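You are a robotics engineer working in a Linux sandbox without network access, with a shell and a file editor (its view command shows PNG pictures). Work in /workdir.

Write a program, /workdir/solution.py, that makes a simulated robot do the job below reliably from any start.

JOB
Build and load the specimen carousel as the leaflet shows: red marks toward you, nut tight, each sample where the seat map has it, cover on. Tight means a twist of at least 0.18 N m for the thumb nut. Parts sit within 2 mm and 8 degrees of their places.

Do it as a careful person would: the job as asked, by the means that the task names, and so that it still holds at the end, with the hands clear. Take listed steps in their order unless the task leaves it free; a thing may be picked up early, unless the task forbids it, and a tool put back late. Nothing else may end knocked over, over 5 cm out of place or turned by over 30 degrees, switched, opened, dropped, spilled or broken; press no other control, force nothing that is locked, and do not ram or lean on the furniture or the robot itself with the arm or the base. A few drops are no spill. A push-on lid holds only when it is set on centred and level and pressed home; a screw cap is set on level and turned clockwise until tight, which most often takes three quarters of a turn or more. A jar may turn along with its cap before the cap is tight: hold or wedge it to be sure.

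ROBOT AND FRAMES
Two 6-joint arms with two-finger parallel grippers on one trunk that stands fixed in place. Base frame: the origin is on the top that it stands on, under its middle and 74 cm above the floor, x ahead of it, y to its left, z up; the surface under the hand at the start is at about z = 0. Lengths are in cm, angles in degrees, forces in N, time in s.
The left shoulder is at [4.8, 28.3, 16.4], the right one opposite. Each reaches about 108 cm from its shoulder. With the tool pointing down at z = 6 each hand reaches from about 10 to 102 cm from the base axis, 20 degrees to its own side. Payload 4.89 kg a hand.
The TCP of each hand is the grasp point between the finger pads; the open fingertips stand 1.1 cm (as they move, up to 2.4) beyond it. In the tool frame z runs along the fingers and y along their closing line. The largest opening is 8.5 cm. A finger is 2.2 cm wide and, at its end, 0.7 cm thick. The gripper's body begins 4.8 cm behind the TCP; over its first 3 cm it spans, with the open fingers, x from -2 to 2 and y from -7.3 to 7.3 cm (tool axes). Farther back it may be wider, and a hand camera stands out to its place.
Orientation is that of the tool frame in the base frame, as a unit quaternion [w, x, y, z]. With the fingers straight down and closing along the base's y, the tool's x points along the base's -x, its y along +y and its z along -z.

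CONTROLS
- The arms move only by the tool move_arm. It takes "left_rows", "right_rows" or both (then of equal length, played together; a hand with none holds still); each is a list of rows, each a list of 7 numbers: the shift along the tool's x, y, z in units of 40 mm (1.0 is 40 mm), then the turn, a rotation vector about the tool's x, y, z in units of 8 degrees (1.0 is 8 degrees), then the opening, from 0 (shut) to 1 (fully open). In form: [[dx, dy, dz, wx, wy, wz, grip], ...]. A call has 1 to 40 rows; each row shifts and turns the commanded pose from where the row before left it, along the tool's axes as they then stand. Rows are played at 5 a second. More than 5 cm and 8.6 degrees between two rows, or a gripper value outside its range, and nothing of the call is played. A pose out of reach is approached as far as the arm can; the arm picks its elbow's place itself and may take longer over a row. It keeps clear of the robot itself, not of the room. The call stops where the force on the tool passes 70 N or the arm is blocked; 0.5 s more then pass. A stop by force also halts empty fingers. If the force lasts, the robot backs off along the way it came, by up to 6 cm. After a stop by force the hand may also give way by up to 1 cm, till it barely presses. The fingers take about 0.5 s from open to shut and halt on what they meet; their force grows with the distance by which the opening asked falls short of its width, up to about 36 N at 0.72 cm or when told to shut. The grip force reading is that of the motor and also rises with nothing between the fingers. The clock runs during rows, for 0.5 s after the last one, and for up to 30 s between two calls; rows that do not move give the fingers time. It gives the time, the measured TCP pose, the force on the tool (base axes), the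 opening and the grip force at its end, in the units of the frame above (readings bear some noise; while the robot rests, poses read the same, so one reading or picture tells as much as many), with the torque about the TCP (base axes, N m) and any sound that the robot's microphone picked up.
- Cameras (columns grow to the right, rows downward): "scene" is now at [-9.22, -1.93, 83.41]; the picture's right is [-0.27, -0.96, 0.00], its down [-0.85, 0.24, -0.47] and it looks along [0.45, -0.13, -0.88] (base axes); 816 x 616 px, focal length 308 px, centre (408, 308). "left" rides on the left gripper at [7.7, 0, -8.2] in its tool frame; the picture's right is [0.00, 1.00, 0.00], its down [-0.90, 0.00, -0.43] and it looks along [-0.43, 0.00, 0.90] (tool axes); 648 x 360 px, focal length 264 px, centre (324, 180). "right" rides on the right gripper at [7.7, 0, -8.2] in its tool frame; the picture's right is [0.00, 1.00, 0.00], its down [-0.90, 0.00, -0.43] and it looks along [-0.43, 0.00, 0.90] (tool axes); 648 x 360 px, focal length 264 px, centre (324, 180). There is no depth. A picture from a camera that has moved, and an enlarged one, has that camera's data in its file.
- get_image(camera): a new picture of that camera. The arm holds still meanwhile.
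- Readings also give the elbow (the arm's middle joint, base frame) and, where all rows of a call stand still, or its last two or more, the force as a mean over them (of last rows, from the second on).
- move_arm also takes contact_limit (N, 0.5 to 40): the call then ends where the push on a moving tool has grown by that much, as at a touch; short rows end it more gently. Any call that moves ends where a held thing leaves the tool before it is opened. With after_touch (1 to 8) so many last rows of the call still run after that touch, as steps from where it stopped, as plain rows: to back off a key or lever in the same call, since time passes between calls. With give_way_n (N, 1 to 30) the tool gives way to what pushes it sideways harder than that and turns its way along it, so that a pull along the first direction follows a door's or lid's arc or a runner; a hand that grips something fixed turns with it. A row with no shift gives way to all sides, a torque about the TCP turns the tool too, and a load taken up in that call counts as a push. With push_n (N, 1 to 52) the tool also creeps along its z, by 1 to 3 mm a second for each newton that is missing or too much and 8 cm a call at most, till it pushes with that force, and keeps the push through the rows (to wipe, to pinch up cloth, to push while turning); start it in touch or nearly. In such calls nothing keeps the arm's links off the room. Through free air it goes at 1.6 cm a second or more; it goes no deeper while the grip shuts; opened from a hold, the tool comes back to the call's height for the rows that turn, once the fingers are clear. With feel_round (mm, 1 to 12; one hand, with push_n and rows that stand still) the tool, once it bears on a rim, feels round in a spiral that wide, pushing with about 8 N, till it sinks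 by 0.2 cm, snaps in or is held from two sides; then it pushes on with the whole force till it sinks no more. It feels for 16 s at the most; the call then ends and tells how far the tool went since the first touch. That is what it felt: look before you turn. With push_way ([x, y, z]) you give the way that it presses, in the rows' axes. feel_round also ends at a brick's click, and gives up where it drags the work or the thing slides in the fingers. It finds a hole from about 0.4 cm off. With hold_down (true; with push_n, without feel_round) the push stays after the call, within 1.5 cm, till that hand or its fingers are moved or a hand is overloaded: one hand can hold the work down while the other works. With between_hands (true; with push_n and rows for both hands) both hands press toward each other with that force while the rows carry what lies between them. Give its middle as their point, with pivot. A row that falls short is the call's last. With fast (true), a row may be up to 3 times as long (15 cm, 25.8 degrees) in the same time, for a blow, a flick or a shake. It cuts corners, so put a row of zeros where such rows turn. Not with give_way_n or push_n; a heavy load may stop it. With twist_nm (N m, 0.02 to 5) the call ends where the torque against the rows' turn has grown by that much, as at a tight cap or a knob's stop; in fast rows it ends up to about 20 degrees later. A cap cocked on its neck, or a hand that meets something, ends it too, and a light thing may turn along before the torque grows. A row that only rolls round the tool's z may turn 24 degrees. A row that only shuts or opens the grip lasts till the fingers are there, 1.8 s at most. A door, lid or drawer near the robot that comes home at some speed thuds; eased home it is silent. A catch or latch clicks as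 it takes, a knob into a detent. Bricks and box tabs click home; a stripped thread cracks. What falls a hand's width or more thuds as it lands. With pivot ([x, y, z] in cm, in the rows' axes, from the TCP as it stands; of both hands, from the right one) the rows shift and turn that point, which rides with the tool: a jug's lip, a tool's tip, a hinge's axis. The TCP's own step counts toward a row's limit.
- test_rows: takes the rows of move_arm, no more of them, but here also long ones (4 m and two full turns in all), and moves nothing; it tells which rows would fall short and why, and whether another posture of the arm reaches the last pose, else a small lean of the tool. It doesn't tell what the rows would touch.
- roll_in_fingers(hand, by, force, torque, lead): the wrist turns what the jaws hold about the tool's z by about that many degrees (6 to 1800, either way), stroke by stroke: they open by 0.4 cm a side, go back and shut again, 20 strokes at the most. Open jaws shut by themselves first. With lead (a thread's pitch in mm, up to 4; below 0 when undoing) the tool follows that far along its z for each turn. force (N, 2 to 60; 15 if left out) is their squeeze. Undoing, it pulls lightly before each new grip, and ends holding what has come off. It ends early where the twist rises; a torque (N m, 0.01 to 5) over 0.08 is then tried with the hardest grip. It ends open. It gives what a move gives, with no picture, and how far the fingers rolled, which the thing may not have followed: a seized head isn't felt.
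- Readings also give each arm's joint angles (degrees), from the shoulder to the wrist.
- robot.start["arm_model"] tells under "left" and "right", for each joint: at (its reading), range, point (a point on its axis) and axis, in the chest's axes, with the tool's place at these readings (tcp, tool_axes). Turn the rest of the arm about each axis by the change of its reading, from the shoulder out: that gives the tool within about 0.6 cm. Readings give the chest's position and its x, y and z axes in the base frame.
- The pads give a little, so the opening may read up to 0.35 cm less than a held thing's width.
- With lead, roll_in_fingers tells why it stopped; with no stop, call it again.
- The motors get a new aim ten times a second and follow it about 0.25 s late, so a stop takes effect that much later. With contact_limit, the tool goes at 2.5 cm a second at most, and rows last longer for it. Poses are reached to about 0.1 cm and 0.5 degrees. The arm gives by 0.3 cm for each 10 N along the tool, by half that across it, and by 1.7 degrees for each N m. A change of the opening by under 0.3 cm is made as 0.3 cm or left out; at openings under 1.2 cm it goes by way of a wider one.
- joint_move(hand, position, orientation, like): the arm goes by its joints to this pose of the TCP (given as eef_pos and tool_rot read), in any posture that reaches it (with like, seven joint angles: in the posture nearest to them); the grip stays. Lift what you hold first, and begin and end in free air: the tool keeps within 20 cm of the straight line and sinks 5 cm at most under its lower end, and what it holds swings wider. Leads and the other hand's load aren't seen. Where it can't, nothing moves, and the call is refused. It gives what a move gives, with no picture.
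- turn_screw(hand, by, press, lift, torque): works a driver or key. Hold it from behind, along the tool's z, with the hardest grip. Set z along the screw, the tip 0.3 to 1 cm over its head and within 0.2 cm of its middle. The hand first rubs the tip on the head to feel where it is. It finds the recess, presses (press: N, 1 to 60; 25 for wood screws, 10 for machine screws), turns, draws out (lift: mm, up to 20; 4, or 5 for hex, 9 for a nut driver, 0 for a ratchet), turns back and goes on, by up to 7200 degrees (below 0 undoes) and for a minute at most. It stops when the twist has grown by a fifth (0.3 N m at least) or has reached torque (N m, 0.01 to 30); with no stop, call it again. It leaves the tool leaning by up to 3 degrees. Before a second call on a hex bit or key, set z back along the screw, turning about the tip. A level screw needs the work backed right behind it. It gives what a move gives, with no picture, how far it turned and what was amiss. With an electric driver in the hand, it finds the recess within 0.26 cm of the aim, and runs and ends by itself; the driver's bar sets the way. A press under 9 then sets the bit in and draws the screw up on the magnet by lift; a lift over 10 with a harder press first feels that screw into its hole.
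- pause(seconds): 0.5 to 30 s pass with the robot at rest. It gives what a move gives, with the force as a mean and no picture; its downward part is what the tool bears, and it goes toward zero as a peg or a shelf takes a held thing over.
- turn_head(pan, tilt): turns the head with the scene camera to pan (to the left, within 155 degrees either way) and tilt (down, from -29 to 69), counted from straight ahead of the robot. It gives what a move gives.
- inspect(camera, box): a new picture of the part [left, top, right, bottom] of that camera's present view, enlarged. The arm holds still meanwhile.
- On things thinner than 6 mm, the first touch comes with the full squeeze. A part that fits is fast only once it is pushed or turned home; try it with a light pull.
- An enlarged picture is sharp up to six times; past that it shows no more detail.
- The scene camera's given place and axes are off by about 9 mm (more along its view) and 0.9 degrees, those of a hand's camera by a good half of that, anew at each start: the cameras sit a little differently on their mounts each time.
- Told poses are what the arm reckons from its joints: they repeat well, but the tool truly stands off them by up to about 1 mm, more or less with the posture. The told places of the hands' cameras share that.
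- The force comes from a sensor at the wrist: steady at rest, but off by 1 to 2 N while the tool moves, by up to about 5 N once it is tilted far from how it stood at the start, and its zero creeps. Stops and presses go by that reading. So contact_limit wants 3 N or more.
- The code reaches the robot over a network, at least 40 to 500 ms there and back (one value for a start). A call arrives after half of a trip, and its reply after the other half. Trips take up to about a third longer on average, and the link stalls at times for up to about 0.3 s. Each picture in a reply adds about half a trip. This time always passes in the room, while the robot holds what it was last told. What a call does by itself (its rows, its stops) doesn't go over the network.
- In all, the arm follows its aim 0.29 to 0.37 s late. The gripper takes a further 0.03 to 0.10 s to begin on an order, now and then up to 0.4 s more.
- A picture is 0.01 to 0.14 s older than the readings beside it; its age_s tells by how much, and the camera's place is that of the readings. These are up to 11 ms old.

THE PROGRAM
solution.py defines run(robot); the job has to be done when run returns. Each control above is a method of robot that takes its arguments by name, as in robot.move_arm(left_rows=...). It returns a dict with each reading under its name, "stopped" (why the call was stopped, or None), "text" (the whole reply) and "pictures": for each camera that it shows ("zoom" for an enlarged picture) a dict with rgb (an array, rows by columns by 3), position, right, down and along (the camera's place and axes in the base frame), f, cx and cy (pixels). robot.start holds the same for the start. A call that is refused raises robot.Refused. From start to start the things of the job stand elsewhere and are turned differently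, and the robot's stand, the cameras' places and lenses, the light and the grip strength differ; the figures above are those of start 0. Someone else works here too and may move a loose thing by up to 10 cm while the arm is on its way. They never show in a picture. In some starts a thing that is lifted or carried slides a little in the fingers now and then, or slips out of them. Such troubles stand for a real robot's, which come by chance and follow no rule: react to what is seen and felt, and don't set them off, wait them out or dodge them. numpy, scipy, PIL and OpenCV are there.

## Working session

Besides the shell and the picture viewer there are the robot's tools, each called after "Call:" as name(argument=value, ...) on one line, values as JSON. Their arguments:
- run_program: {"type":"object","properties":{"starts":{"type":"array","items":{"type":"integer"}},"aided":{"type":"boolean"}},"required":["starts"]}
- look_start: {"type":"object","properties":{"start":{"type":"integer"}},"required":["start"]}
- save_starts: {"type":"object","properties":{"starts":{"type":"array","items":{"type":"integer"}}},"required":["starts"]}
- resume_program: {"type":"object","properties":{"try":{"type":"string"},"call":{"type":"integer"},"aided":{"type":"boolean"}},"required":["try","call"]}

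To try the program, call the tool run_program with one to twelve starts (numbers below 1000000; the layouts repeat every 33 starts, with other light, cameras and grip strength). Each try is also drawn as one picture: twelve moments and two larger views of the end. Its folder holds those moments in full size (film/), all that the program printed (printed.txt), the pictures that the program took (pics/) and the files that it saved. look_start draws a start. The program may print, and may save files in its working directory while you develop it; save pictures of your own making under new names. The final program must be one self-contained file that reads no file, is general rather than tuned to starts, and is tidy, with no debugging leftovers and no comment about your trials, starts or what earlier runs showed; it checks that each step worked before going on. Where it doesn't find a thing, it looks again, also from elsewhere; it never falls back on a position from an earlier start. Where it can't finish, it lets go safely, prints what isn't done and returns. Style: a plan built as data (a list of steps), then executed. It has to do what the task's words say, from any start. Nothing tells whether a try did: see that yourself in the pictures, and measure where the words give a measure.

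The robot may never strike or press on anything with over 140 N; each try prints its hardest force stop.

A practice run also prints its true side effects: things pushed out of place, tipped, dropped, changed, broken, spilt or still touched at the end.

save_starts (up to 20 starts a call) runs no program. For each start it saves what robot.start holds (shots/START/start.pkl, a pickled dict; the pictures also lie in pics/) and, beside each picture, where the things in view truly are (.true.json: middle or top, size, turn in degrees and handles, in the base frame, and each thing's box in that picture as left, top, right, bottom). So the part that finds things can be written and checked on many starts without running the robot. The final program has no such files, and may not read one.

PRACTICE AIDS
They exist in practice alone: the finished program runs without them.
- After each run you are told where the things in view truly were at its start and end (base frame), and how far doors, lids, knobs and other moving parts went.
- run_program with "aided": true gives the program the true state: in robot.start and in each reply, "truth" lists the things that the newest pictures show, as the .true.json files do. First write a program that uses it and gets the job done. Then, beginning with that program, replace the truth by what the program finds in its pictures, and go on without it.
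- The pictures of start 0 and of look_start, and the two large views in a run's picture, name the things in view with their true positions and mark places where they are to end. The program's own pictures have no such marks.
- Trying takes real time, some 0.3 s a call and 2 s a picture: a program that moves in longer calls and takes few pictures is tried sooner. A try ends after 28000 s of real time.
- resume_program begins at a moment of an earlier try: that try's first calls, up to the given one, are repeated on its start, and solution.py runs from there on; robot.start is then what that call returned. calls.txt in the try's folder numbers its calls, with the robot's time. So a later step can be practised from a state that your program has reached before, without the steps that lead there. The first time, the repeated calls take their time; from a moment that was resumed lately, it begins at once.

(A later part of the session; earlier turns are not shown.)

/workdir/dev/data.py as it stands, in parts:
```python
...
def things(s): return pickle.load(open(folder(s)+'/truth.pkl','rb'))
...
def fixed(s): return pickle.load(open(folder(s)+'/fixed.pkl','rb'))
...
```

```bash
cd /workdir; cat src/45_route.py src/50_hand.py src/55_cell.py src/60_grips.py
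```

```text
# ---------------------------------------------------------------- routes
# A path is a list of tool poses, one row apart.

def paced(leg, shift=4.4, swing=7.8):
    """The poses along leg(0..1), a row apart and gentle at both ends."""
    marks = np.linspace(0, 1, 17)
    fine = [leg(mark) for mark in marks]
    effort = np.cumsum([0] + [
        max(np.linalg.norm(b[:3, 3] - a[:3, 3]) / shift, np.linalg.norm(turn_vector(a[:3, :3].T @ b[:3, :3])) / swing)
        for a, b in zip(fine, fine[1:])])
    if effort[-1] < 1e-3:
        return []
    shares = np.ones(math.ceil(effort[-1]) + 1)
    shares[[0, -1]] = 0.5
    return [leg(mark) for mark in np.interp(np.cumsum(shares) / shares.sum() * effort[-1], effort, marks)]


def straight(start, end, shift=4.4, swing=7.8):
    way, turning = end[:3, 3] - start[:3, 3], turn_vector(end[:3, :3] @ start[:3, :3].T)
    return paced(lambda t: pose_of(start[:3, 3] + t * way, turn(turning, t) @ start[:3, :3]), shift, swing)


def sweep(side, start, end):
    """The path along which every joint turns evenly, or None."""
    first, last = joints_for(side, start), joints_for(side, end)
    if first is None or last is None:
        return None
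    return paced(lambda t: arm_at(side, first + t * (last - first))[0])


class Space:
    """What one arm has to keep clear of: solids, the other arm and itself."""

    def __init__(self, side, opening, solids, other, load=None):
        self.side, self.solids, self.other = side, solids, other
        self.hand = hand_balls(opening) if load is None else np.vstack([hand_balls(opening), load])

    def arm_balls(self, poses):
        return np.vstack([np.vstack([*arm_at(self.side, joints_for(self.side, pose))[1:], placed_balls(pose, self.hand)])
                          for pose in poses])

    def rooms(self, poses):
        """The smallest gap that each pose leaves; the links need more of it than the hand."""
        spheres, least = [], []
        for pose in poses:
            joints = joints_for(self.side, pose)
            if joints is None:
                return np.full(len(poses), -99.0)
            _, upper, fore, wrist = arm_at(self.side, joints)
            hand = placed_balls(pose, self.hand)
            spheres.append(np.vstack([hand, np.vstack([upper[8:], fore, wrist]) + [0, 0, 0, 0.7]]))
            least.append(min(ball_gap(upper, np.vstack([wrist[4:], hand])) - 2.2, ball_gap(fore, hand) - 2.2,
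                             ball_gap(self.other, np.vstack([upper, fore, wrist, hand])) - 3.0))
        return np.minimum(least, solid_gaps(self.solids, np.vstack(spheres)).reshape(len(poses), -1).min(1))

    def room(self, poses):
        return float(self.rooms(poses).min())

    def routes(self, start, goal):
        """Paths from start to goal that keep clear, the simplest first. They may be tight only near their ends."""
        ends = [(pose[:3, 3], self.room([pose]) - 0.15) for pose in (start, goal)]
        for stops in self.detours(start, goal):
            legs = [straight(start, stops[0]), *(sweep(self.side, a, b) for a, b in zip(stops, stops[1:])),
                    straight(stops[-1], goal)]
            if any(leg is None for leg in legs):
                continue
            path = sum(legs, [])
            need = [min(1.5, *(room + 0.25 * gap(pose[:3, 3], point) for point, room in ends)) for pose in path]
            if not path or np.all(self.rooms(path) >= need):
                yield path

    def detours(self, start, goal):
        def raised(pose, level):
            return lifted(pose, max(0.0, level - pose[2, 3]))

        levels = (0, 7, 10, 13, 17, 22, 28, 34, 42, 50)
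        for level in levels:
            yield raised(start, level), raised(goal, level)
        dice = np.random.default_rng(1)
        first, last = joints_for(self.side, start), joints_for(self.side, goal)
        for _ in range(150 if first is not None and last is not None else 0):
            via = first + dice.uniform() * (last - first) + dice.normal(0, [25, 0, 0, 0, 0, 50])
            via[1:3] = dice.uniform(-35, 35), dice.uniform(45, 115)
            via[3:5] = via[1] + via[2], 90
            yield raised(start, dice.choice(levels)), arm_at(self.side, via)[0], raised(goal, dice.choice(levels))
# ---------------------------------------------------------------- one hand

class Trouble(Exception):
    """A step didn't work out."""


class Hand:
    """One arm with its gripper and its camera."""

    def __init__(self, robot, side):
        self.robot, self.side = robot, side
        self.read(robot.start)
        self.opening = min(self.width, FULL_OPENING)
        picture = self.robot.start["pictures"].get(side) or robot.get_image(camera=side)["pictures"][side]
        self.lens = picture
        self.camera = inverse(self.pose) @ View(picture).told
        self.mount, self.cast = np.eye(4), np.ones(3)
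        self.held, self.hold = None, None

    def read(self, reply):
        side = self.side
        rotation = Rotation.from_quat(np.roll(reply[f"{side}_tool_rot"], -1)).as_matrix()
        self.pose = pose_of(reply[f"{side}_eef_pos"], rotation)
        self.joints = np.delete(reply[f"{side}_joint angles"], 2)
        self.width = reply[f"{side}_width"]
        self.force = np.array(reply[f"{side}_wrist_force"], float)
        self.torque = np.array(reply[f"{side}_ft_torque"], float)
        self.stopped = reply.get("stopped")
        return reply

    def rows(self, path):
        grip = float(np.clip(self.opening / FULL_OPENING, 0, 1))
        steps = [inverse(a) @ b for a, b in zip([self.pose] + path, path)]
        return [[*map(float, step[:3, 3] / 4), *map(float, turn_vector(step[:3, :3]) / 8), grip] for step in steps]

    def send(self, rows, **options):
        return self.read(self.robot.move_arm(**{f"{self.side}_rows": rows}, **options))

    def can_follow(self, path):
        stride = math.ceil(len(path) / 39)
        rows = self.rows(path[::-1][::stride][::-1])
        return not any("fall short" in key for key in self.robot.test_rows(**{f"{self.side}_rows": rows}))

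    def follow(self, path, **options):
        """Plays the path, and tells whether the tool came to its end."""
        if not path:
            return True
        rows = self.rows(path)
        for first in range(0, len(rows), 40):
            self.send(rows[first:first + 40], **options)
            if self.stopped:
                return False
        miss = inverse(self.pose) @ path[-1]
        return np.linalg.norm(miss[:3, 3]) < 1.2 and np.linalg.norm(turn_vector(miss[:3, :3])) < 4

    def move(self, goal, shift=3.0, **options):
        return self.follow(straight(self.pose, goal, shift), **options)

    def set_opening(self, opening):
        self.opening = opening
        self.send(self.rows([self.pose]))

    def balls(self):
        _, *links = arm_at(self.side, self.joints)
        return np.vstack([*links, placed_balls(self.pose, hand_balls(self.width))])

    def load(self):
        return None if self.held is None else placed_balls(self.hold, self.held.hull)

    def view_from(self, pose, picture=None):
        """The picture as taken from this pose of the tool, with the gripper and the arm in the way."""
        tip, half = finger_length(self.width), self.width / 2
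        view = View(self.lens if picture is None else picture)
        view.told, view.mount, view.cast = pose @ self.camera, self.mount, self.cast
        view.blockers = [Convex.prism(rectangle(x, y, (0, sign * (half + out))), low, high).placed(pose, 0.05)
                         for sign in (-1, 1) for x, y, out, low, high in (
                             (1.1, 0.36, 0.36, tip - 3.8, tip), (0.8, 0.67, 0.67, tip - 3.8, tip - 0.6),
                             (1.9, 2.5, 2.3, -8, tip - 3.4))]
        joints = self.joints if pose is self.pose else joints_for(self.side, pose)
        view.balls = np.vstack(arm_at(self.side, joints)[1:3])
        return view

    def enlarge(self, box):
        reply = self.robot.inspect(camera=self.side, box=[int(edge) for edge in box])
        return self.view_from(self.pose, reply["pictures"]["zoom"])

    def picture(self):
        return self.view_from(self.pose, self.robot.get_image(camera=self.side)["pictures"][self.side])

    def box_round(self, points, border):
        """The smallest box of the picture's own proportions that takes in the points."""
        whole = self.view_from(self.pose)
        pixels = whole.project(points)
        spare = border * whole.scale(points.mean(0))
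        low, high = np.maximum(pixels.min(0) - spare, 0), np.minimum(pixels.max(0) + spare, whole.size)
        steps = np.gcd(*whole.size)
        size = whole.size // steps * np.clip(math.ceil(np.max((high - low) / whole.size) * steps), steps // 6, steps)
        corner = np.clip(np.round((low + high - size) / 2), 0, whole.size - size)
        return [*corner, *(corner + size)]
# ---------------------------------------------------------------- both arms among the things

PARKS = [np.array([pan, lift, elbow, lift + elbow, 90, roll], float) for lift, elbow in ((-20, 100), (-5, 35))
         for pan in (15, -10, -35, -70, -105, -135, -160) for roll in (0, 90)]


class Cell:
    """The two hands, and what is known of the table."""

    def __init__(self, robot):
        self.hands = [Hand(robot, "right"), Hand(robot, "left")]
        self.where, self.mounted = {}, []
        self.unknown = [Solid.standing(pose_of([70, 0, 0]), 0, 27, (44, 50))]

    def other(self, hand):
        return self.hands[hand is self.hands[0]]

    def solids(self, without=()):
        known = [solid for kind, pose in self.where.items() if kind not in without for solid in kind.solids(pose)]
        return [TABLE, *MAST, *BOUNDS, *self.unknown, *known]

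    def space(self, hand, opening, without=(), load=None, parked=False):
        """With parked, only the other arm's foot counts, since the rest of it can make way."""
        other = self.other(hand).balls()
        return Space(hand.side, opening, self.solids(without), other[:4] if parked else other, load)

    def parks(self, hand, poses, opening):
        """Postures of the other arm that leave room for the hand at these poses, the nearest first."""
        other, needed = self.other(hand), self.space(hand, opening).arm_balls(poses)
        found = []
        for joints in PARKS:
            pose, *links = arm_at(other.side, joints)
            room = ball_gap(np.vstack([*links, placed_balls(pose, hand_balls(other.width))]), needed)
            if room > 3.5:
                effort = np.abs(joints - other.joints) @ [1, 1, 1, 0, 0, 0.3]
                found.append((effort + 40 * max(0.0, 7 - room), pose))
        return [pose for _, pose in sorted(found, key=lambda entry: entry[0])]

    def drive(self, hand, goal):
        """Takes the first clear route that the arm can follow; False if there is none."""
        space = self.space(hand, max(hand.opening, hand.width), load=hand.load())
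        for path in islice(space.routes(hand.pose, goal), 6):
            if not path or hand.can_follow(path):
                if not hand.follow(path):
                    raise Trouble(f"the {hand.side} arm was stopped on its way")
                return True
        return False

    def make_way(self, hand, poses):
        other = self.other(hand)
        if ball_gap(other.balls(), self.space(hand, hand.opening).arm_balls(poses)) < 6:
            any(self.drive(other, pose) for pose in self.parks(hand, poses, hand.opening)[:5])

    def reach(self, hand, goal, ahead=()):
        """Brings the tool to the goal, with the other arm clear of the way and of the poses ahead; False if it can't."""
        space = self.space(hand, max(hand.opening, hand.width), load=hand.load(), parked=True)
        path = next(space.routes(hand.pose, goal), None)
        if path is not None:
            self.make_way(hand, [hand.pose, *path, *ahead])
        return path is not None and self.drive(hand, goal)

    def travel(self, hand, goal, ahead=()):
        if not self.reach(hand, goal, ahead):
            raise Trouble(f"no clear way for the {hand.side} arm")

    def furnished(self, hand, view):
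        """The view with the other arm, the mast and the boards in the way."""
        tall = MAST + [solid for board in BOARDS if board in self.where for solid in board.solids(self.where[board])]
        view = view.behind([solid.blocker(0.3) for solid in tall])
        view.balls = np.vstack([view.balls, self.other(hand).balls()])
        return view

    def look_at(self, hand, points, border=0.5):
        return self.furnished(hand, hand.enlarge(hand.box_round(np.atleast_2d(points), border)))

    def viewpoints(self, points, distance, hands, taken):
        """Hands and poses from which the points show, the best first; eyes taken before are avoided."""
        middle, found = points.mean(0), []
        for hand in hands:
            space = self.space(hand, hand.opening, parked=True)
            for yaw, pitch in product(range(0, 360, 30), (0, 18, -18)):
                turned = pose_of(rotation=tool_down(yaw, pitch))
                pose = shifted(turned, middle - place(turned @ hand.camera, distance * unit([0, -0.12, 1])))
                if space.room([pose]) < 1.5:
                    continue
                view = self.furnished(hand, hand.view_from(pose))
                view.balls = np.vstack([view.balls[:-len(hand.balls())], space.other])
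                alike = max((unit(eye - middle) @ unit(view.eye - middle) for eye in taken), default=0.0)
                effort = np.abs(joints_for(hand.side, pose) - hand.joints) @ [1, 1, 1, 0, 0, 0.5]
                merit = view.resolves(points).mean() - 3 * max(0.0, alike - 0.82) - effort / 1500 - abs(pitch) / 500
                found.append((merit, hand, pose))
        return [(hand, pose) for _, hand, pose in sorted(found, key=lambda entry: -entry[0])]

    def face(self, points, distance, hands=None, taken=()):
        """Brings a camera to where it sees the points, and tells whose it is."""
        for hand, pose in self.viewpoints(np.atleast_2d(points), distance, hands or self.hands, taken)[:6]:
            if self.reach(hand, pose):
                return hand
        raise Trouble("no camera can be brought to look there")
# ---------------------------------------------------------------- choosing a grip

# For each part: the level that the fingertips stay above, and its widths by the hand's turn.
HOLDS = {SHUTTLE: (0.1, {0: 5.4, 180: 5.4, 90: 4.6, 270: 4.6}),
         **{kind: (floor, dict.fromkeys(range(0, 360, 15), width)) for kind, floor, width in (
             (SLEEVE, 0.0, 2.14), (TURRET, PLATE_TOP, 2.42), (NUT, 0.0, 2.6), (COVER, COVER_TOP, 2.14))}}
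DISC_LEVEL = (PIN_TOP + DISC_TOP) / 2
SPARE_TO_PICK, SPARE_TO_LET_GO = 1.2, 0.6


@dataclass(eq=False)
class Grip:
    tool: np.ndarray    # the tool's pose in the part's frame
    width: float


def grip_at(point, rotation, width, deeper=0.0, aside=0.0):
    tips = np.asarray(point, float) + rotation @ [aside, 0, deeper]
    return Grip(pose_of(tips - finger_length(width) * rotation[:, 2], rotation), width)


def grips(kind, pose, pitch):
    """The grips that lean by pitch from the part's axis, about the fingers' closing line."""
    if kind.is_sample:
        uphill = heading(pose[2, :2])
        return [grip_at(UP * DISC_LEVEL, tool_down(uphill + yaw, pitch), 2 * DISC_RADIUS, 0.13,
                        float(np.clip(pitch / 30, -0.5, 0.5))) for yaw in range(0, 360, 15)]
    floor, widths = HOLDS[kind]
    level = floor + 0.22 + math.sin(math.radians(abs(pitch)))
    return [grip_at(UP * level, tool_down(yaw, pitch), width) for yaw, width in widths.items()]


def backed(pose, by):
    return pose @ pose_of([0, 0, -by])


def lean_of(tool):
    return 180 - tilt_of(tool)
```

```bash
cd /workdir; cat src/65_plan_view.py src/70_find.py src/75_survey.py
```

```text
# ---------------------------------------------------------------- the table from above

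def grid(middle, half, step, z=0.0):
    """Level cells round the middle, as an array of rows by columns by 3."""
    x, y = (at + step * np.arange(-int(far / step), int(far / step) + 1) for at, far in zip(middle, half))
    return np.dstack([*np.meshgrid(x, y, indexing="ij"), np.full((len(x), len(y)), z)])


def work_area(stand, step):
    """The cells of the table that the parts may lie on."""
    return grid(place(stand, [3, 2.5, 0]), (30, 54), step)


def table_colour(view, stand):
    colours, seen = view.plan_view(grid(place(stand, [0, 0, 0]), (18, 40), 2))
    return np.median(colours[seen], axis=0) if seen.any() else np.full(3, 128.0)


def contrast(colours, ground):
    """How the colours differ from the ground in tint and in brightness."""
    ratio = np.log((colours + 8.0) / (ground + 8.0))
    shade = ratio.mean(-1)
    return ratio - shade[..., None], shade


def paper(colours, table):
    tint, shade = contrast(colours, table)
    return np.minimum((tint[..., 2] - tint[..., 0]) / 0.2, (shade + 0.7) / 0.3)


def blue(colours, _):
    return 3 * (colours[..., 2] - colours[..., 0]) / (colours[..., 2] + colours[..., 0] + 40)


def match_pattern(sights, cells, measure, inside, outside, yaws, allowed=True):
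    """The pose among the cells at which the measure holds at the inside points and not at the outside ones.

    The sights are pairs of a view and the table's colour in it."""
    step = cells[1, 0, 0] - cells[0, 0, 0]
    rows, columns = cells.shape[:2]
    spare = int(np.linalg.norm(outside[:, :2], axis=1).max() / step) + 2
    wider = grid(cells.mean((0, 1)), (np.array([rows, columns]) // 2 + spare + 0.5) * step, step)
    fields = {}
    for z in {*inside[:, 2], *outside[:, 2]}:
        least = np.full(wider.shape[:2], np.nan)
        for view, table in sights:
            colours, seen = view.plan_view(wider + UP * z)
            least[seen] = np.fmin(least, measure(colours, table))[seen]
        fields[z] = cv2.GaussianBlur(np.nan_to_num(np.clip(least, 0, 1), nan=0.5), (0, 0), 0.8)
    scores = np.zeros((len(yaws), rows, columns))
    for score, yaw in zip(scores, yaws):
        for points, sign in ((inside, 1), (outside, -1)):
            for (row, column), z in zip(np.rint(points @ turn(UP, yaw)[:2].T / step).astype(int) + spare, points[:, 2]):
                score += fields[z][row:row + rows, column:column + columns] * (sign / len(points))
    index, row, column = np.unravel_index(np.where(allowed, scores, -1).argmax(), scores.shape)
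    return upright(cells[row, column], yaws[index])


def frame_points(half, z):
    """Points along the sides of a rectangle."""
    corners = rectangle(*half)
    flat = np.vstack([np.linspace(a, b, 11)[1:-1] for a, b in zip(corners, np.roll(corners, -1, 0))])
    return np.c_[flat, np.full(len(flat), z)]


def find_plate(views, cells):
    """Where the stand's blue plate lies."""
    inside, outside = (frame_points(np.add(STAND_HALF, rim), STAND_PLATE) for rim in (-1, 1))
    return match_pattern([(view, None) for view in views], cells, blue, inside, outside, np.arange(0, 180, 5))


def find_boards(views, stand):
    """The leaflet and the seat map, which stand behind the stand and face it."""
    sights = [(view, table_colour(view, stand)) for view in views]
    cells = grid(place(stand, [29, 5, 0]), (9, 42), 0.5)
    found, free = {}, True
    for board in BOARDS:
        found[board] = match_pattern(sights, cells, paper, board.rim(0.8), board.rim(-0.8),
                                     yaw_of(stand) + np.arange(-24, 25, 2), free)
        free = np.abs(place(inverse(found[board]), cells)[..., 1]) > LEAFLET.half[1] + SEAT_MAP.half[1] - 3
    return found


PLAN_STEP = 0.2
SMALL_THING = Shape(0.1).ring(0.8, 1.7).ring(1.0, 1.7).ring(1.25, 1.7)


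class Plan:
    """A view laid flat over the table, without the edges of the things already known."""

    def __init__(self, view, cells):
        self.view, self.cells, self.fields = view, cells, {}
        self.fresh = np.ones(view.rgb.shape[:2], np.uint8)

    def erase(self, shape, pose):
        radius = max(2, round(0.35 * float(self.view.scale(pose[:3, 3]))))
        for pixel in np.rint(self.view.project(self.view.visible_edges(shape, pose)[0])).astype(int):
            cv2.circle(self.fresh, pixel.tolist(), radius, 0, -1)
        self.fields = {}

    def field(self, z):
        if z not in self.fields:
            colours, seen = self.view.plan_view(self.cells + UP * z)
            fresh = cv2.remap(self.fresh, np.float32(self.view.project(self.cells + UP * z)), None, cv2.INTER_NEAREST)
            self.fields[z] = edge_field(colours, 1.0, cv2.erode(np.uint8(seen), np.ones((5, 5))) & fresh)
        return self.fields[z]

    def spots(self, shape, period, floor, count):
        """Where the shape's level edges are borne out best: pairs of a score and the shape's middle."""
        flat = np.abs(shape.tangents[:, 2]) < 0.1
        points, tangents = shape.points[flat], shape.tangents[flat]
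        levels = np.round(points[:, 2] * 2.5) / 2.5
        half = int(np.linalg.norm(points[:, :2], axis=1).max() / PLAN_STEP) + 1
        fields = {z: np.pad(self.field(z + floor), [(half, half)] * 2 + [(0, 0)]) for z in set(levels)
                  if np.mean(levels == z) > 0.1}
        scores = 0
        for yaw in np.arange(0, period or 1, 4):
            to_plan = turn(UP, yaw)[1::-1].T
            scores = np.maximum(scores, sum(
                correlate(field, points[levels == z] @ to_plan / PLAN_STEP, tangents[levels == z] @ to_plan, half)
                for z, field in fields.items()) / len(points))
        found = []
        for _ in range(count):
            _, score, _, at = cv2.minMaxLoc(scores)
            found.append((score, self.cells[at[::-1]] + UP * floor + shape.middle))
            cv2.circle(scores, at, half, 0, -1)
        return found
# ---------------------------------------------------------------- finding the things

LARGE = [RACK, COVER, TURRET, SHUTTLE]
CLEAR_FIT, WORST_FIT = 0.42, 2.2
TURRET_MARKS = turret_marks()


def is_flat(pose):
    return abs(pose[2, 2]) > 0.985


def settle(view, kind, pose, reach=0.15, rise=0.001):
    """The pose fitted to the view; rise is how far its height may be off."""
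    swing = (0.01, 0.01, 15 if kind.period else 0.01) if is_flat(pose) else (15, 15, 15)
    return fit(view, kind.shape, pose, reach, (1, 1, rise), swing)


def floor_at(cell, point, kind):
    """The height of what lies under the point, and whether that has holes for a sample's pin."""
    tops = [(solid.pose[2, 3] + solid.half[2], thing in (RACK, TURRET))
            for thing, pose in cell.where.items() if thing in (STAND, *LARGE) and thing is not kind
            for solid in thing.solids(pose) if solid.distance(np.array([[*point[:2], solid.pose[2, 3]]]))[0] < 0]
    return max(tops, default=(0.0, False))


def on_floor(cell, view, kind, pose):
    """The pose moved along the line of sight to the floor that suits its apparent size best."""
    free = settle(view, kind, pose, rise=0.7)
    sight, foot = kind.middle(free) - view.eye, kind.outside(free)[:, 2].min()
    options = []
    for level, holed in {floor_at(cell, view.eye + sight * share, kind) for share in np.linspace(0.6, 1.3, 36)}:
        for sunk in (0.0, 0.8) if holed and kind.is_sample and tilt_of(free) < 5 else (0.0,):
            slid = shifted(free, sight * (level - sunk - foot) / sight[2])
            supported = abs(floor_at(cell, kind.middle(slid), kind)[0] - level) < 0.05
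            options.append((abs(level - sunk - foot) + 0.8 * (not supported) - 0.3 * sunk, slid))
    return settle(view, kind, min(options, key=lambda option: option[0])[1], 0.08)


def recognise(cell, view, kind, point, reach):
    """The pose in which the view shows such a thing near the point, if it shows one at all."""
    floor = max(0.0, point[2] - kind.height / 2)
    rough = [search(view, kind.shape, [kind.laid(rotation, point, floor) for rotation in rotations], reach, 0.08)
             for rotations in kind.rests]
    pose = max((settle(view, kind, pose, 0.2, 0.3 if kind in SMALL else 0.001) for pose in rough),
               key=lambda pose: evidence(view, kind.shape, pose))
    if kind is TURRET:
        return max((pose @ upright((0, 0, 0), yaw) for yaw in range(0, 360, 36)),
                   key=lambda turned: agreement(view, TURRET_MARKS, turned, 0.04))
    return on_floor(cell, view, kind, pose) if kind in SMALL else pose


def colour_of(view, kind, pose):
    """The colour of a small thing's top, or of a sample's crystal; None where that is hidden."""
    rings = ((0.45, SAMPLE_TOP), (0.45, SAMPLE_TOP - 0.4)) if kind.is_sample else ((0.8, kind.height),)
    points = place(pose, np.vstack([np.c_[circle(radius, 16), np.full(16, z)] for radius, z in rings]))
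    shown = view.behind(kind.shape.blockers(pose, 0.08)[:2] * kind.is_sample).shows(points)
    return np.median(view.colours(points[shown], 1.5), axis=0) / view.cast if shown.sum() >= 6 else None


def colour_misfit(colour, kind):
    """About 1 where the colour is as far from the kind's own as the light can make it."""
    if colour is None:
        return 0.6
    both = np.array([colour, kind.colour], float)
    levels = both.max(1) + 20
    seen, own = both @ np.exp(2j * np.pi * np.arange(3) / 3) / levels
    hue = np.angle(seen / own) * math.sqrt(abs(seen * own))
    return math.hypot(hue / 0.12, (abs(seen) - abs(own)) / 0.25, math.log(levels[0] / levels[1]) / 0.55)


class Finding:
    """A small thing in a view: for each kind that it might be, its pose and how badly it would fit."""

    def __init__(self, cell, view, kinds, point, reach):
        shapes = {kind.shape: kind for kind in kinds}
        poses = {shape: recognise(cell, view, kind, point, reach) for shape, kind in shapes.items()}
        weights = {shape: evidence(view, shape, pose) for shape, pose in poses.items()}
        best = max(weights, key=weights.get)
        self.clarity, self.middle = agreement(view, best, poses[best]), shapes[best].middle(poses[best])
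        colour = colour_of(view, shapes[best], poses[best])
        self.poses = {kind: poses[kind.shape] for kind in kinds}
        self.misfits = {kind: 0.5 * (weights[best] - weights[kind.shape]) + 6 * max(0.0, 0.65 - self.clarity)
                        + colour_misfit(colour, kind) for kind in kinds}


def name_findings(findings, kinds):
    """The poses of the kinds, with each finding taken for one kind at most."""
    misfits = np.array([[finding.misfits[kind] for finding in findings] for kind in kinds]).reshape(len(kinds), len(findings))
    return {kinds[row]: findings[column].poses[kinds[row]]
            for row, column in zip(*linear_sum_assignment(np.minimum(misfits, WORST_FIT))) if misfits[row, column] < WORST_FIT}


def sight_large(cell, hand, plan, kinds):
    for kind in kinds:
        (score, point), = plan.spots(kind.shape, 180 * (kind in (RACK, SHUTTLE)), 0.0, 1)
        outside = kind.hull[:, :3] + point * [1, 1, 0]
        if score > 0.27 and plan.view.shows(outside).mean() > 0.6:
            view = cell.look_at(hand, grid(point, [kind.radius] * 2, kind.radius, point[2]).reshape(-1, 3))
            pose = recognise(cell, view, kind, point, 0.8)
            if agreement(view, kind.shape, pose) > CLEAR_FIT:
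                cell.where[kind] = pose
                plan.erase(kind.shape, pose)


def sight_small(cell, hand, plan, kinds, findings):
    """Enlarges whatever small thing the plan shows anew, and adds it to the findings."""
    view = plan.view
    floors = [0.0] + [TURRET_LEVEL] * (TURRET in cell.mounted)
    for score, point in sorted((spot for floor in floors for spot in plan.spots(SMALL_THING, 0, floor, 14)),
                               key=lambda spot: -spot[0]):
        known = [kind.middle(pose) for kind, pose in cell.where.items() if kind in SMALL]
        known = np.array([view.eye + 99 * UP, *known, *(finding.middle for finding in findings)])
        beside = segment_gaps(known, view.eye, 1.5 * point - 0.5 * view.eye).min() < 1.5
        if score > 0.2 and not beside and view.resolves(point + np.c_[circle(1.2, 6), np.zeros(6)]).all():
            finding = Finding(cell, cell.look_at(hand, point, 2.0), kinds, point - 0.6 * UP, 1.2)
            if finding.clarity > CLEAR_FIT and cdist([finding.middle], known).min() > 1.4:
                findings.append(finding)


def explore(cell, wanted, around, spread):
    """Looks over the table from place after place, the likeliest first, till every wanted thing is found."""
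    stand = cell.where[STAND]
    area = work_area(stand, 2).reshape(-1, 3) + UP
    area = area[solid_gaps(cell.solids(), np.c_[area + 2 * UP, np.zeros(len(area))] + [0, 0, 4.5, 0]) > 0]
    belief = (1 + np.sum(((area - around)[:, :2] / spread) ** 2, 1)) ** -2.0
    nearness = np.exp(-0.5 * (cdist(area, area) / 14) ** 2)
    small = [kind for kind in wanted if kind in SMALL]
    dice, findings, eyes = np.random.default_rng(0), [], []
    for _ in range(20):
        patch = belief * nearness[np.argmax(nearness @ belief)]
        points = area[dice.choice(len(area), 120, p=patch / patch.sum())]
        hand = cell.face(points, 34, taken=[eye for eye in eyes if gap(eye, points.mean(0)) < 25])
        view = cell.furnished(hand, hand.picture())
        plan = Plan(view, work_area(stand, PLAN_STEP))
        for kind in set(cell.where) - set(BOARDS):
            plan.erase(kind.shape, cell.where[kind])
        sight_large(cell, hand, plan, [kind for kind in LARGE if kind in wanted and kind not in cell.where])
        if small:
            sight_small(cell, hand, plan, small, findings)
        named = name_findings(findings, small)
        if all(kind in cell.where or kind in named for kind in wanted):
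            cell.where.update(named)
            return
        eyes.append(view.eye)
        belief *= np.where(view.resolves(area), 0.08, 1 - 0.4 * patch / patch.max())
    cell.where.update(name_findings(findings, small))
    raise Trouble("not to be found: " + ", ".join(kind.name for kind in wanted if kind not in cell.where))
# ---------------------------------------------------------------- getting to know the table

LOOKOUTS = [([50, -22, 50], 90), ([35, -22, 50], 90), ([65, -22, 45], 90)]
SURVEY_OPENING = 2.0


def find_stand(cell):
    """Looks down from high up with both hands till the stand is found; gives each hand's whole and enlarged view."""
    for hand in cell.hands:
        hand.opening = SURVEY_OPENING
        hand.move(lifted(hand.pose, max(1.0, 40 - hand.pose[2, 3])), 4.4)
    for point, yaw in LOOKOUTS:
        for hand in cell.hands:
            mirror = MIRROR[hand.side]
            cell.travel(hand, mirror @ pose_of(point, tool_down(yaw, -8)) @ mirror)
        wholes = [cell.furnished(hand, hand.picture()) for hand in cell.hands]
        rough = find_plate(wholes, grid((50, 0), (45, 40), 0.5))
        views = [cell.look_at(hand, STAND.outside(rough), 1.5) for hand in cell.hands]
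        fits = [(view, spot_stand(view, rough @ upright((0, 0, 0), flip))) for view in views for flip in (0, 180)]
        view, pose = max(fits, key=lambda entry: agreement(entry[0], STAND.shape, entry[1]))
        if agreement(view, STAND.shape, pose) > 0.55:
            cell.where[STAND] = upright(pose[:3, 3] * [1, 1, 0], yaw_of(pose))
            return wholes, views
    raise Trouble("the stand isn't to be seen")


def calibrate_camera(cell, hand, far_view):
    """Finds how the hand's camera sits on its mount, and its colour cast, from views of the stand."""
    marks, views, sights, eyes = STAND.outside(cell.where[STAND]), [far_view], [], []
    while views or len(eyes) < 7:
        if not views:
            cell.face(marks, 21, [hand], eyes[-3:])
            views.append(cell.look_at(hand, marks, 1.5))
            eyes.append(views[0].eye)
        view = views.pop()
        seen = spot_stand(view, cell.where[STAND])
        if agreement(view, STAND.shape, seen) > 0.55:
            sights.append((view, seen))
        if len(sights) == 4:
            hand.mount[:], cell.where[STAND] = calibrate(sights, cell.where[STAND])
            table = table_colour(hand.picture(), cell.where[STAND])
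            hand.cast[:] = np.exp(contrast(table, TABLE_COLOUR)[0])
            return
    raise Trouble("the stand doesn't show clearly enough")


def survey(cell):
    wholes, far_views = find_stand(cell)
    cell.where.update(find_boards(wholes, cell.where[STAND]))
    cell.unknown = [Solid.standing(np.eye(4), 0, 6, (200, 200))]
    for hand, view in zip(cell.hands, far_views):
        calibrate_camera(cell, hand, view)
    cell.where.update(find_boards(wholes, cell.where[STAND]))
    explore(cell, [RACK, *PARTS], cell.where[STAND][:3, 3], (32, 60))
    cell.unknown = []
```

```bash
cd /workdir; cat dev/build.py dev/dbg.py dev/aid.py dev/data.py dev/fake.py solution.py; ls dev runs | head -120
```

```text
import glob,sys
def source(): return '\n\n'.join(open(f).read().rstrip()+'\n' for f in sorted(glob.glob('/workdir/src/*.py')))
if __name__=='__main__':
    s=source(); open('/workdir/dev/sol.py','w').write(s)
    if len(sys.argv)>1: open('/workdir/solution.py','w').write(s)
import sys,json,glob,pickle
sys.path.insert(0,'/workdir/dev')
import build; open('/workdir/dev/sol.py','w').write(build.source())
from aid import *
np.set_printoptions(suppress=True,precision=3,linewidth=170)
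def loadpic(f):
    f=f[:-4] if f.endswith('.png') else f
    d=json.load(open(f+'.json')); d['rgb']=cv2.imread(f+'.png')[...,::-1]; return d
def overlay(view,items,crop=None,zoom=1,flip=False):
    im=cv2.resize(view.rgb.astype(np.uint8)[...,::-1],None,fx=zoom,fy=zoom,interpolation=cv2.INTER_CUBIC)
    for shape,pose in items:
        P,T=view.visible_edges(shape,pose)
        for u in (view.project(P)+0.5)*zoom-0.5: cv2.circle(im,tuple(int(round(a*16)) for a in u),8*(1 if zoom<2 else 2),(0,255,0),-1,cv2.LINE_AA,4)
    if crop is not None:
        P,w,h=crop; u=(view.project(P)*zoom); im=cv2.getRectSubPix(im,(w,h),tuple(map(float,u)))
    return im
def label(im,t):
    im=im.copy(); cv2.putText(im,t,(3,13),0,0.42,(0,0,0),3); cv2.putText(im,t,(3,13),0,0.42,(255,255,0),1); return im
def mont(ims,cols,out='/tmp/m0.png'):
    H=max(i.shape[0] for i in ims); W=max(i.shape[1] for i in ims)
    M=np.zeros((-(-len(ims)//cols)*H,cols*W,3),np.uint8)
    for k,im in enumerate(ims): M[k//cols*H:k//cols*H+im.shape[0],k%cols*W:k%cols*W+im.shape[1]]=im
    cv2.imwrite(out,M)
def truth(s):
    T={}
    for c in ['scene','left','right']:
        for t in json.load(open(f'/workdir/shots/{s}/pics/000_{c}.true.json'))['things']: T[t['name']]=t
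    return T
"""helpers for aided experiments (run inside the sim)"""
import sys; sys.path.insert(0,'/workdir/dev')
from sol import *
import json,pickle,time
np.set_printoptions(suppress=True,precision=3,linewidth=170)
NAMES={'stage':SHUTTLE,'height':SLEEVE,'stub':TURRET,'thumb':NUT,'dust':COVER,'beam':SAMPLES[0],**{k.name:k for k in SAMPLES[1:]}}
def kind_of(t):
    return RACK if 'stor' in t['name'] else NAMES.get(t['name'].split()[0])
def truth_poses(things):
    out={}
    for t in things:
        k=kind_of(t)
        if k: out[k]=upright([*t['centre'][:2],t['foot_top_z'][0]],t['yaw']+90)
    return out
def savev(view,name,items=(),extra=None):
    im=view.rgb.astype(np.uint8)[...,::-1].copy(); cv2.imwrite(name+'.png',im)
    pickle.dump(dict(cast=view.cast,told=view.told,mount=view.mount,f=view.f,centre=view.centre,convex=[(b.normals,b.offsets,b.ball) for b in view.blockers],balls=view.balls,extra=extra),open(name+'.pkl','wb'))
    if items:
        for shape,pose in items:
            P,T=view.visible_edges(shape,pose)
            for u in view.project(P): cv2.circle(im,tuple(int(round(a*16)) for a in u),12,(0,255,0),-1,cv2.LINE_AA,4)
        cv2.imwrite(name+'_o.png',im)
class _Old(pickle.Unpickler):
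    def find_class(s,m,n):
        return type('S',(),{}) if n=='Shape' else super().find_class(m,n)
def loadv(name):
    name=name[:-4] if name[-4:] in('.png','.pkl') else name
    d=_Old(open(name+'.pkl','rb')).load()
    v=View(dict(rgb=cv2.imread(name+'.png')[...,::-1].copy(),right=d['told'][:3,0],down=d['told'][:3,1],along=d['told'][:3,2],position=d['told'][:3,3],f=d['f'],cx=d['centre'][0]+.5,cy=d['centre'][1]+.5))
    v.mount=d['mount']; v.cast=d.get('cast',np.ones(3))
    if 'convex' in d: v.blockers=[Convex(*b) for b in d['convex']]; v.balls=d['balls']
    else: v.blockers=[Convex(p[:,:3],p[:,3],np.array([0,0,0,15.])).placed(pose,.05) for sh,pose in d['blockers'] for p in sh.planes]
    v.extra=d['extra']; return v
def show(p): return f"{p[:3,3]} yaw {yaw_of(p):.1f} tilt {tilt_of(p):.1f}"

def hook(owner,name,after):
    """calls after(result,*args) after each call of owner.name"""
    f=getattr(owner,name)
    def g(*a,**k):
        r=f(*a,**k); after(r,*a,**k); return r
    setattr(owner,name,g)
from dbg import *
import os
def folder(s): return [d for d in sorted(glob.glob(f'/workdir/runs/02[123]_start{s}')) if os.path.exists(d+'/truth.pkl')][-1]
def things(s): return pickle.load(open(folder(s)+'/truth.pkl','rb'))
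def tiles(s,i): return [loadv(f) for f in sorted(glob.glob(f'{folder(s)}/s{i}_*.pkl'))]
def standviews(s,side): return [loadv(f'{folder(s)}/c{side}_{j}') for j in range(4)]
def fingerview(s,side): return loadv(f'{folder(s)}/f{side}')
def fixed(s): return pickle.load(open(folder(s)+'/fixed.pkl','rb'))
CAL=pickle.load(open('/workdir/dev/cal.pkl','rb'))
def _unused(s):
    st=CAL[s,'left'][1]; out=[]
    for i in range(4):
        V=tiles(s,i)
        for v in V: v.mount=CAL[s,v.extra[0]][0]
        out.append(Sighting(V,work_area(st,3)))
    return st,out
from dbg import *
class Fake:
    class Refused(Exception): pass
    def __init__(s,n):
        s.start=pickle.load(open(f'/workdir/shots/{n}/start.pkl','rb')); s.st={k:v for k,v in s.start.items() if k!='pictures'}; s.rows=0
    def move_arm(s,**k):
        for side in ('left','right'):
            if side+'_rows' not in k: continue
            p=pose_of(s.st[side+'_eef_pos'],Rotation.from_quat(np.roll(s.st[side+'_tool_rot'],-1)).as_matrix())
            for r in k[side+'_rows']:
                assert np.linalg.norm(r[:3])*4<=5 and np.linalg.norm(r[3:6])*8<=8.6,r
                p=p@pose_of(np.array(r[:3])*4,turn(np.array(r[3:6])*8)); s.rows+=1
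            s.st[side+'_eef_pos']=p[:3,3]; s.st[side+'_tool_rot']=np.roll(Rotation.from_matrix(p[:3,:3]).as_quat(),1); s.st[side+'_width']=r[6]*8.5
            j=joints_for(side,p); assert j is not None,(side,show(p)); s.st[side+'_joint angles']=np.insert(j,2,0)
        return dict(s.st)
    def test_rows(s,**k): return {}
    def inspect(s,camera,box): return {'pictures':{'zoom':s.start['pictures'][camera]}}
import sys; sys.path.insert(0,'/workdir/dev')
from aid import *
import sol
def run(robot):
    C=Cell(robot); n=[0]; t0=time.process_time()
    def found(r,f,cell,view,kinds,point,reach):
        n[0]+=1; savev(view,f'z{n[0]:02d}',extra=dict(point=point,middle=f.middle,clarity=f.clarity,misfits={k.name:m for k,m in f.misfits.items()},poses={k.name:m for k,m in f.poses.items()}))
    hook(sol.Finding,'__init__',found)
    def planned(r,p,view,cells): n[0]+=1; savev(view,f'w{n[0]:02d}')
    hook(sol.Plan,'__init__',planned)
    def rec(r,cell,view,kind,point,reach):
        if kind not in SMALL: n[0]+=1; savev(view,f'b{n[0]:02d}',extra=dict(kind=kind.name,point=point,pose=r[0],clarity=r[1]))
    hook(sol,'recognise',rec)
    try: survey(C)
    except Trouble as e: print('TROUBLE',e)
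    pickle.dump({getattr(k,'name',None) or ('leaflet' if k is LEAFLET else 'seat map'):p for k,p in C.where.items()},open('where.pkl','wb'))
    print('cpu %.0f'%(time.process_time()-t0))
dev:
__pycache__
aid.py
build.py
bundle.py
cal.pkl
cal.py
chk.py
col.py
data.py
dbg.py
dims.pkl
dims2.pkl
exp1.py
fake.py
m1.py
m2.py
m3.py
m4.py
m5.py
mont.py
sol.py
t1.py
t2.py
t3.py
t4.py
t5.py
t6.py
t7.py
t8.py
xlib.py

runs:
002_start1
004_start0
005_start0
006_start0
007_start0
008_start0
009_start0
010_start0
011_start0
012_start0
013_start0
013_start9
014_start0
015_start0
016_start0
017_start0
018_start0
019_start13
019_start23
019_start3
019_start4
020_start0
020_start3
021_start1
021_start10
021_start11
021_start13
021_start14
021_start16
021_start20
021_start23
021_start4
021_start6
021_start7
021_start9
022_start0
022_start12
022_start15
022_start17
022_start18
022_start19
022_start2
022_start3
022_start5
022_start7
022_start8
023_start21
023_start22
023_start24
023_start25
023_start26
023_start27
023_start28
023_start29
023_start30
023_start31
023_start32
024_start23
024_start3
```

View /workdir/start0/pics/000_scene.png

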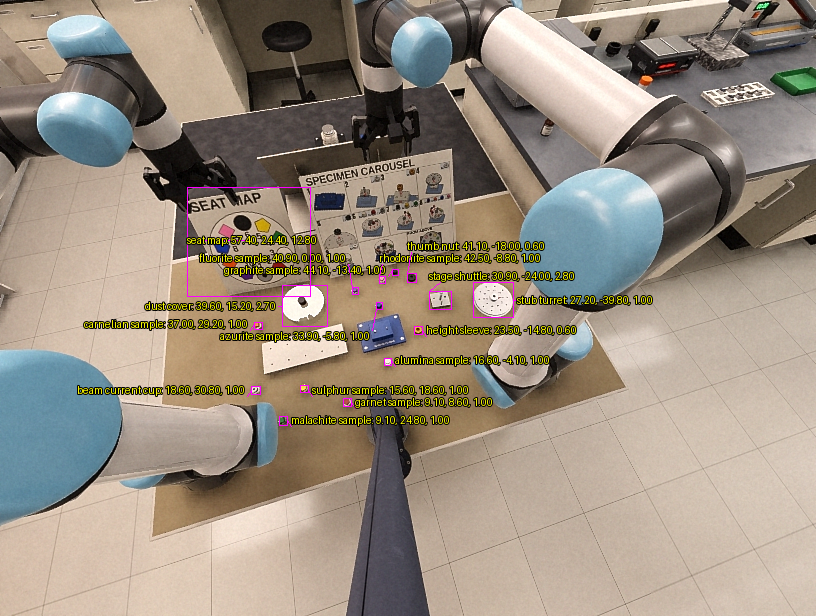

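```bash
cd /workdir; cat dev/exp1.py; ls runs/017_start0 | head -50; python3 - <<'E'
import sys; sys.path.insert(0,'dev')
from data import *
t=things(23); print(type(t)); 
for k in (t if isinstance(t,list) else t.values()): print(k)
print(fixed(23))
E
```

```text
import sys; sys.path.insert(0,'/workdir/dev')
from aid import *
def setup(robot):
    C=Cell(robot); mounts=pickle.load(open('/workdir/dev/dims.pkl','rb'))[1]
    NOM=pose_of([7.7,0,-8.185],Rotation.from_matrix(np.array([[0,1,0],[-.9027,0,-.4302],[-.4302,0,.9027]]).T).as_matrix())
    for h in C.hands: h.mount=mounts[h.side]; h.camera=NOM
    C.where=truth_poses(robot.start['truth']); C.where[STAND]=upright([25.45,-4.5,0]); C.where[RACK]=upright([26.5,17,0])
    C.fixed+=board(dict(centre=[57.4,-14.5],size=[42,19.2],yaw=-90))+board(dict(centre=[57.4,24.4],size=[24,16.4],yaw=-93))
    return C
def meas(h,name,kind,guess,reach=.4):
    v=h.look_at(place(guess,kind.hull()[:,:3]),.5)
    sw=(0.01,0.01,30 if kind.period else .01)
    p=fit([v],kind.shape,guess,reach,swing=sw); q=fit([v],kind.shape,p,.06,shift=(1,1,.3),swing=sw); r=fit([v],kind.shape,p,.06,shift=(1,1,.3),swing=(5,5,sw[2]))
    savev(v,name,[(kind.shape,q)],dict(tool=h.pose,pose=p))
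    print('  ',name,show(q),'dz %.2f'%(q[2,3]-p[2,3]),'ag %.2f'%agreement([v],kind.shape,q),'intool',(inverse(h.pose)@q)[:3,3],'tilt %.1f'%tilt_of(r))
    return q
def st(h,n): print('  ',n,h.pose[:3,3],'F',h.force,'w',h.width,(h.stopped or '')[:15])
def do(robot,C,h,kind,yaw,tip,width,target,entry,off,pyaw=None,offsets=(),feel=None):
    W=C.where; g=pose_of(UP*(tip+finger_length(width)),tool_down(yaw)); n=kind.name.split()[0]
    while True:
        h.opening=width+1.2; h.held=None
        C.travel(h,lifted(W[kind]@g,max(5,kind.height-tip+1)),[W[kind]@g])
        T=truth_poses(robot.get_image(camera=h.side)['truth'])
        if kind in T and gap(T[kind][:3,3],W[kind][:3,3])>.3: W[kind]=T[kind]; print('moved',show(T[kind])); continue
        p=meas(h,n+'_pick',kind,W[kind]); W.pop(kind)
        h.move(p@g); h.set_opening(0); st(h,'shut'); h.held=kind; h.hold=inverse(h.pose)@p
        h.move(lifted(h.pose,2))
        seat=kind.seat if pyaw is None else kind.seat@upright([0,0,0],pyaw-yaw)
        above=lifted(W[STAND]@seat@inverse(h.hold),entry+1.2)
        try: C.travel(h,above@pose_of([-off,0,0]),[above]); break
        except Trouble as e: print(e,h.stopped); W[kind]=p
    h.hold=inverse(h.pose)@meas(h,n+'_hold',kind,h.pose@h.hold,.2)
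    tp=meas(h,n+'_target',target,W[target],.3)
    seat=tp@inverse(target.seat if target.seat is not None else np.eye(4))@seat
    goal=seat@inverse(h.hold)
    if off: h.move(lifted(goal,entry+1.2))
    for o in [*offsets,*([feel] if feel else [(0,0)])]:
        G=goal@pose_of([*o,0])
        h.move(lifted(G,entry+.6)); h.move(lifted(G,entry+.25)); m0=(inverse(goal)@h.pose)[:3,3]
        h.move(lifted(G,-.3),shift=.3,contact_limit=10); print('   try',o,m0[:2],'->',(inverse(goal)@h.pose)[:3,3],h.force,(h.stopped or '')[:15])
        if o in offsets: h.move(lifted(h.pose,entry+.6-(h.pose[2,3]-goal[2,3])))
    if feel:
        r=h.send([[0,0,0,0,0,0,0]]*2,push_n=15,feel_round=4); print(r['text'][:330].replace('\n','|'),r['text'][-250:]); print('   felt',(inverse(goal)@h.pose)[:3,3],h.force)
    meas(h,n+'_in',kind,h.pose@h.hold,.2)
    W[kind]=seat
def release(C,h,kind,width):
    h.set_opening(width+.7); h.held=None; h.move(lifted(h.pose,3)); C.where[kind]=meas(h,kind.name.split()[0]+'_done',kind,C.where[kind],.2)
calls.txt
film
film.png
nut0.pkl
nut0.png
nut0_o.png
nut1.pkl
nut1.png
nut1_o.png
nut2.pkl
nut2.png
nut2_o.png
pics
printed.txt
shuttle_done.pkl
shuttle_done.png
shuttle_done_o.png
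shuttle_hold.pkl
shuttle_hold.png
shuttle_hold_o.png
shuttle_in.pkl
shuttle_in.png
shuttle_in_o.png
shuttle_pick.pkl
shuttle_pick.png
shuttle_pick_o.png
shuttle_target.pkl
shuttle_target.png
shuttle_target_o.png
sleeve_done.pkl
sleeve_done.png
sleeve_done_o.png
sleeve_hold.pkl
sleeve_hold.png
sleeve_hold_o.png
sleeve_in.pkl
sleeve_in.png
sleeve_in_o.png
sleeve_pick.pkl
sleeve_pick.png
sleeve_pick_o.png
sleeve_target.pkl
sleeve_target.png
sleeve_target_o.png
solution.py
thumb_hold.pkl
thumb_hold.png
thumb_hold_o.png
thumb_in.pkl
thumb_in.png
<class 'dict'>
{'name': 'stage shuttle', 'centre': [23.2, -18.5, 2.8], 'size': [5.4, 4.6, 5.5], 'yaw': 164.0, 'tilt': 0, 'foot_top_z': [0.0, 5.5]}
{'name': 'height sleeve', 'centre': [35.2, -0.3, 0.6], 'size': [2.2, 2.1, 1.2], 'yaw': 142.0, 'tilt': 0, 'foot_top_z': [0.0, 1.2]}
{'name': 'stub turret', 'centre': [21.2, -38.6, 1.0], 'size': [12.1, 12.1, 2.0], 'yaw': -180.0, 'tilt': 0, 'foot_top_z': [0.0, 2.0]}
{'name': 'beam current cup', 'centre': [31.1, -17.3, 1.0], 'size': [1.9, 1.9, 2.0], 'yaw': 160.0, 'tilt': 0, 'foot_top_z': [0.0, 2.1]}
{'name': 'alumina sample', 'centre': [39.5, -13.7, 1.0], 'size': [1.9, 1.9, 2.0], 'yaw': -134.0, 'tilt': 0, 'foot_top_z': [0.0, 2.1]}
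{'name': 'malachite sample', 'centre': [12.4, -3.2, 1.0], 'size': [1.9, 1.9, 2.0], 'yaw': -145.0, 'tilt': 0, 'foot_top_z': [0.0, 2.1]}
{'name': 'sulphur sample', 'centre': [33.8, 16.8, 0.8], 'size': [1.9, 1.9, 2.0], 'yaw': 120.0, 'tilt': 41, 'foot_top_z': [-0.8, 2.5]}
{'name': 'graphite sample', 'centre': [37.3, -6.8, 1.0], 'size': [1.9, 1.9, 2.0], 'yaw': -43.0, 'tilt': 0, 'foot_top_z': [0.0, 2.1]}
{'name': 'rhodonite sample', 'centre': [12.2, -9.9, 1.0], 'size': [1.9, 1.9, 2.0], 'yaw': 33.0, 'tilt': 0, 'foot_top_z': [0.0, 2.1]}
{'name': 'azurite sample', 'centre': [21.1, -2.0, 2.0], 'size': [1.9, 1.9, 2.0], 'yaw': 40.0, 'tilt': 0, 'foot_top_z': [1.0, 3.1]}
{'name': 'carnelian sample', 'centre': [21.9, 2.7, 0.8], 'size': [1.9, 1.9, 2.0], 'yaw': 27.0, 'tilt': 41, 'foot_top_z': [-0.8, 2.5]}
{'name': 'fluorite sample', 'centre': [11.4, 10.2, 1.0], 'size': [1.9, 1.9, 2.0], 'yaw': 96.0, 'tilt': 0, 'foot_top_z': [0.0, 2.1]}
{'name': 'dust cover', 'centre': [41.1, 17.3, 2.7], 'size': [12.0, 12.0, 5.4], 'yaw': 99.0, 'tilt': 0, 'foot_top_z': [0.0, 5.4]}
{'name': 'thumb nut', 'centre': [33.1, -22.2, 0.6], 'size': [2.6, 2.5, 1.2], 'yaw': 178.0, 'tilt': 0, 'foot_top_z': [0.0, 1.2]}
{'name': 'seat map', 'centre': [58.7, 21.6, 12.8], 'size': [24.0, 16.4, 25.7], 'yaw': -90.0, 'tilt': 0, 'foot_top_z': [0.0, 25.7]}
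{'name': 'leaflet', 'centre': [55.2, -22.3, 13.3], 'size': [42.0, 19.3, 26.5], 'yaw': -84.0, 'tilt': 0, 'foot_top_z': [0.0, 26.5]}
{'name': 'leaflet', 'centre': [78.6, -4.5, 13.3], 'size': [42.0, 19.3, 26.5], 'yaw': 90.0, 'tilt': 0, 'foot_top_z': [0.0, 26.5]}
{'name': 'garnet sample', 'centre': [20.4, 32.8, 1.0], 'size': [1.9, 1.9, 2.0], 'yaw': 36.0, 'tilt': 0, 'foot_top_z': [0.0, 2.1]}
{'name': 'stub storage block', 'centre': [26.5, 17.0, 0.8], 'size': [22.4, 8.8, 1.6], 'yaw': -90.0, 'tilt': 0, 'foot_top_z': [0.0, 1.6]}
[array([[ 1.   , -0.005,  0.   , 25.001],
       [ 0.005,  1.   ,  0.   , -5.018],
       [ 0.   ,  0.   ,  1.   ,  0.   ],
       [ 0.   ,  0.   ,  0.   ,  1.   ]]), array([[  0.948,  -0.319,   0.   ,  52.246],
       [  0.319,   0.948,   0.   , -10.114],
       [  0.   ,   0.   ,   1.   ,   0.   ],
       [  0.   ,   0.   ,   0.   ,   1.   ]]), array([[ 0.989, -0.149,  0.   , 62.246],
       [ 0.149,  0.989,  0.   , 25.886],
       [ 0.   ,  0.   ,  1.   ,  0.   ],
       [ 0.   ,  0.   ,  0.   ,  1.   ]])]
```

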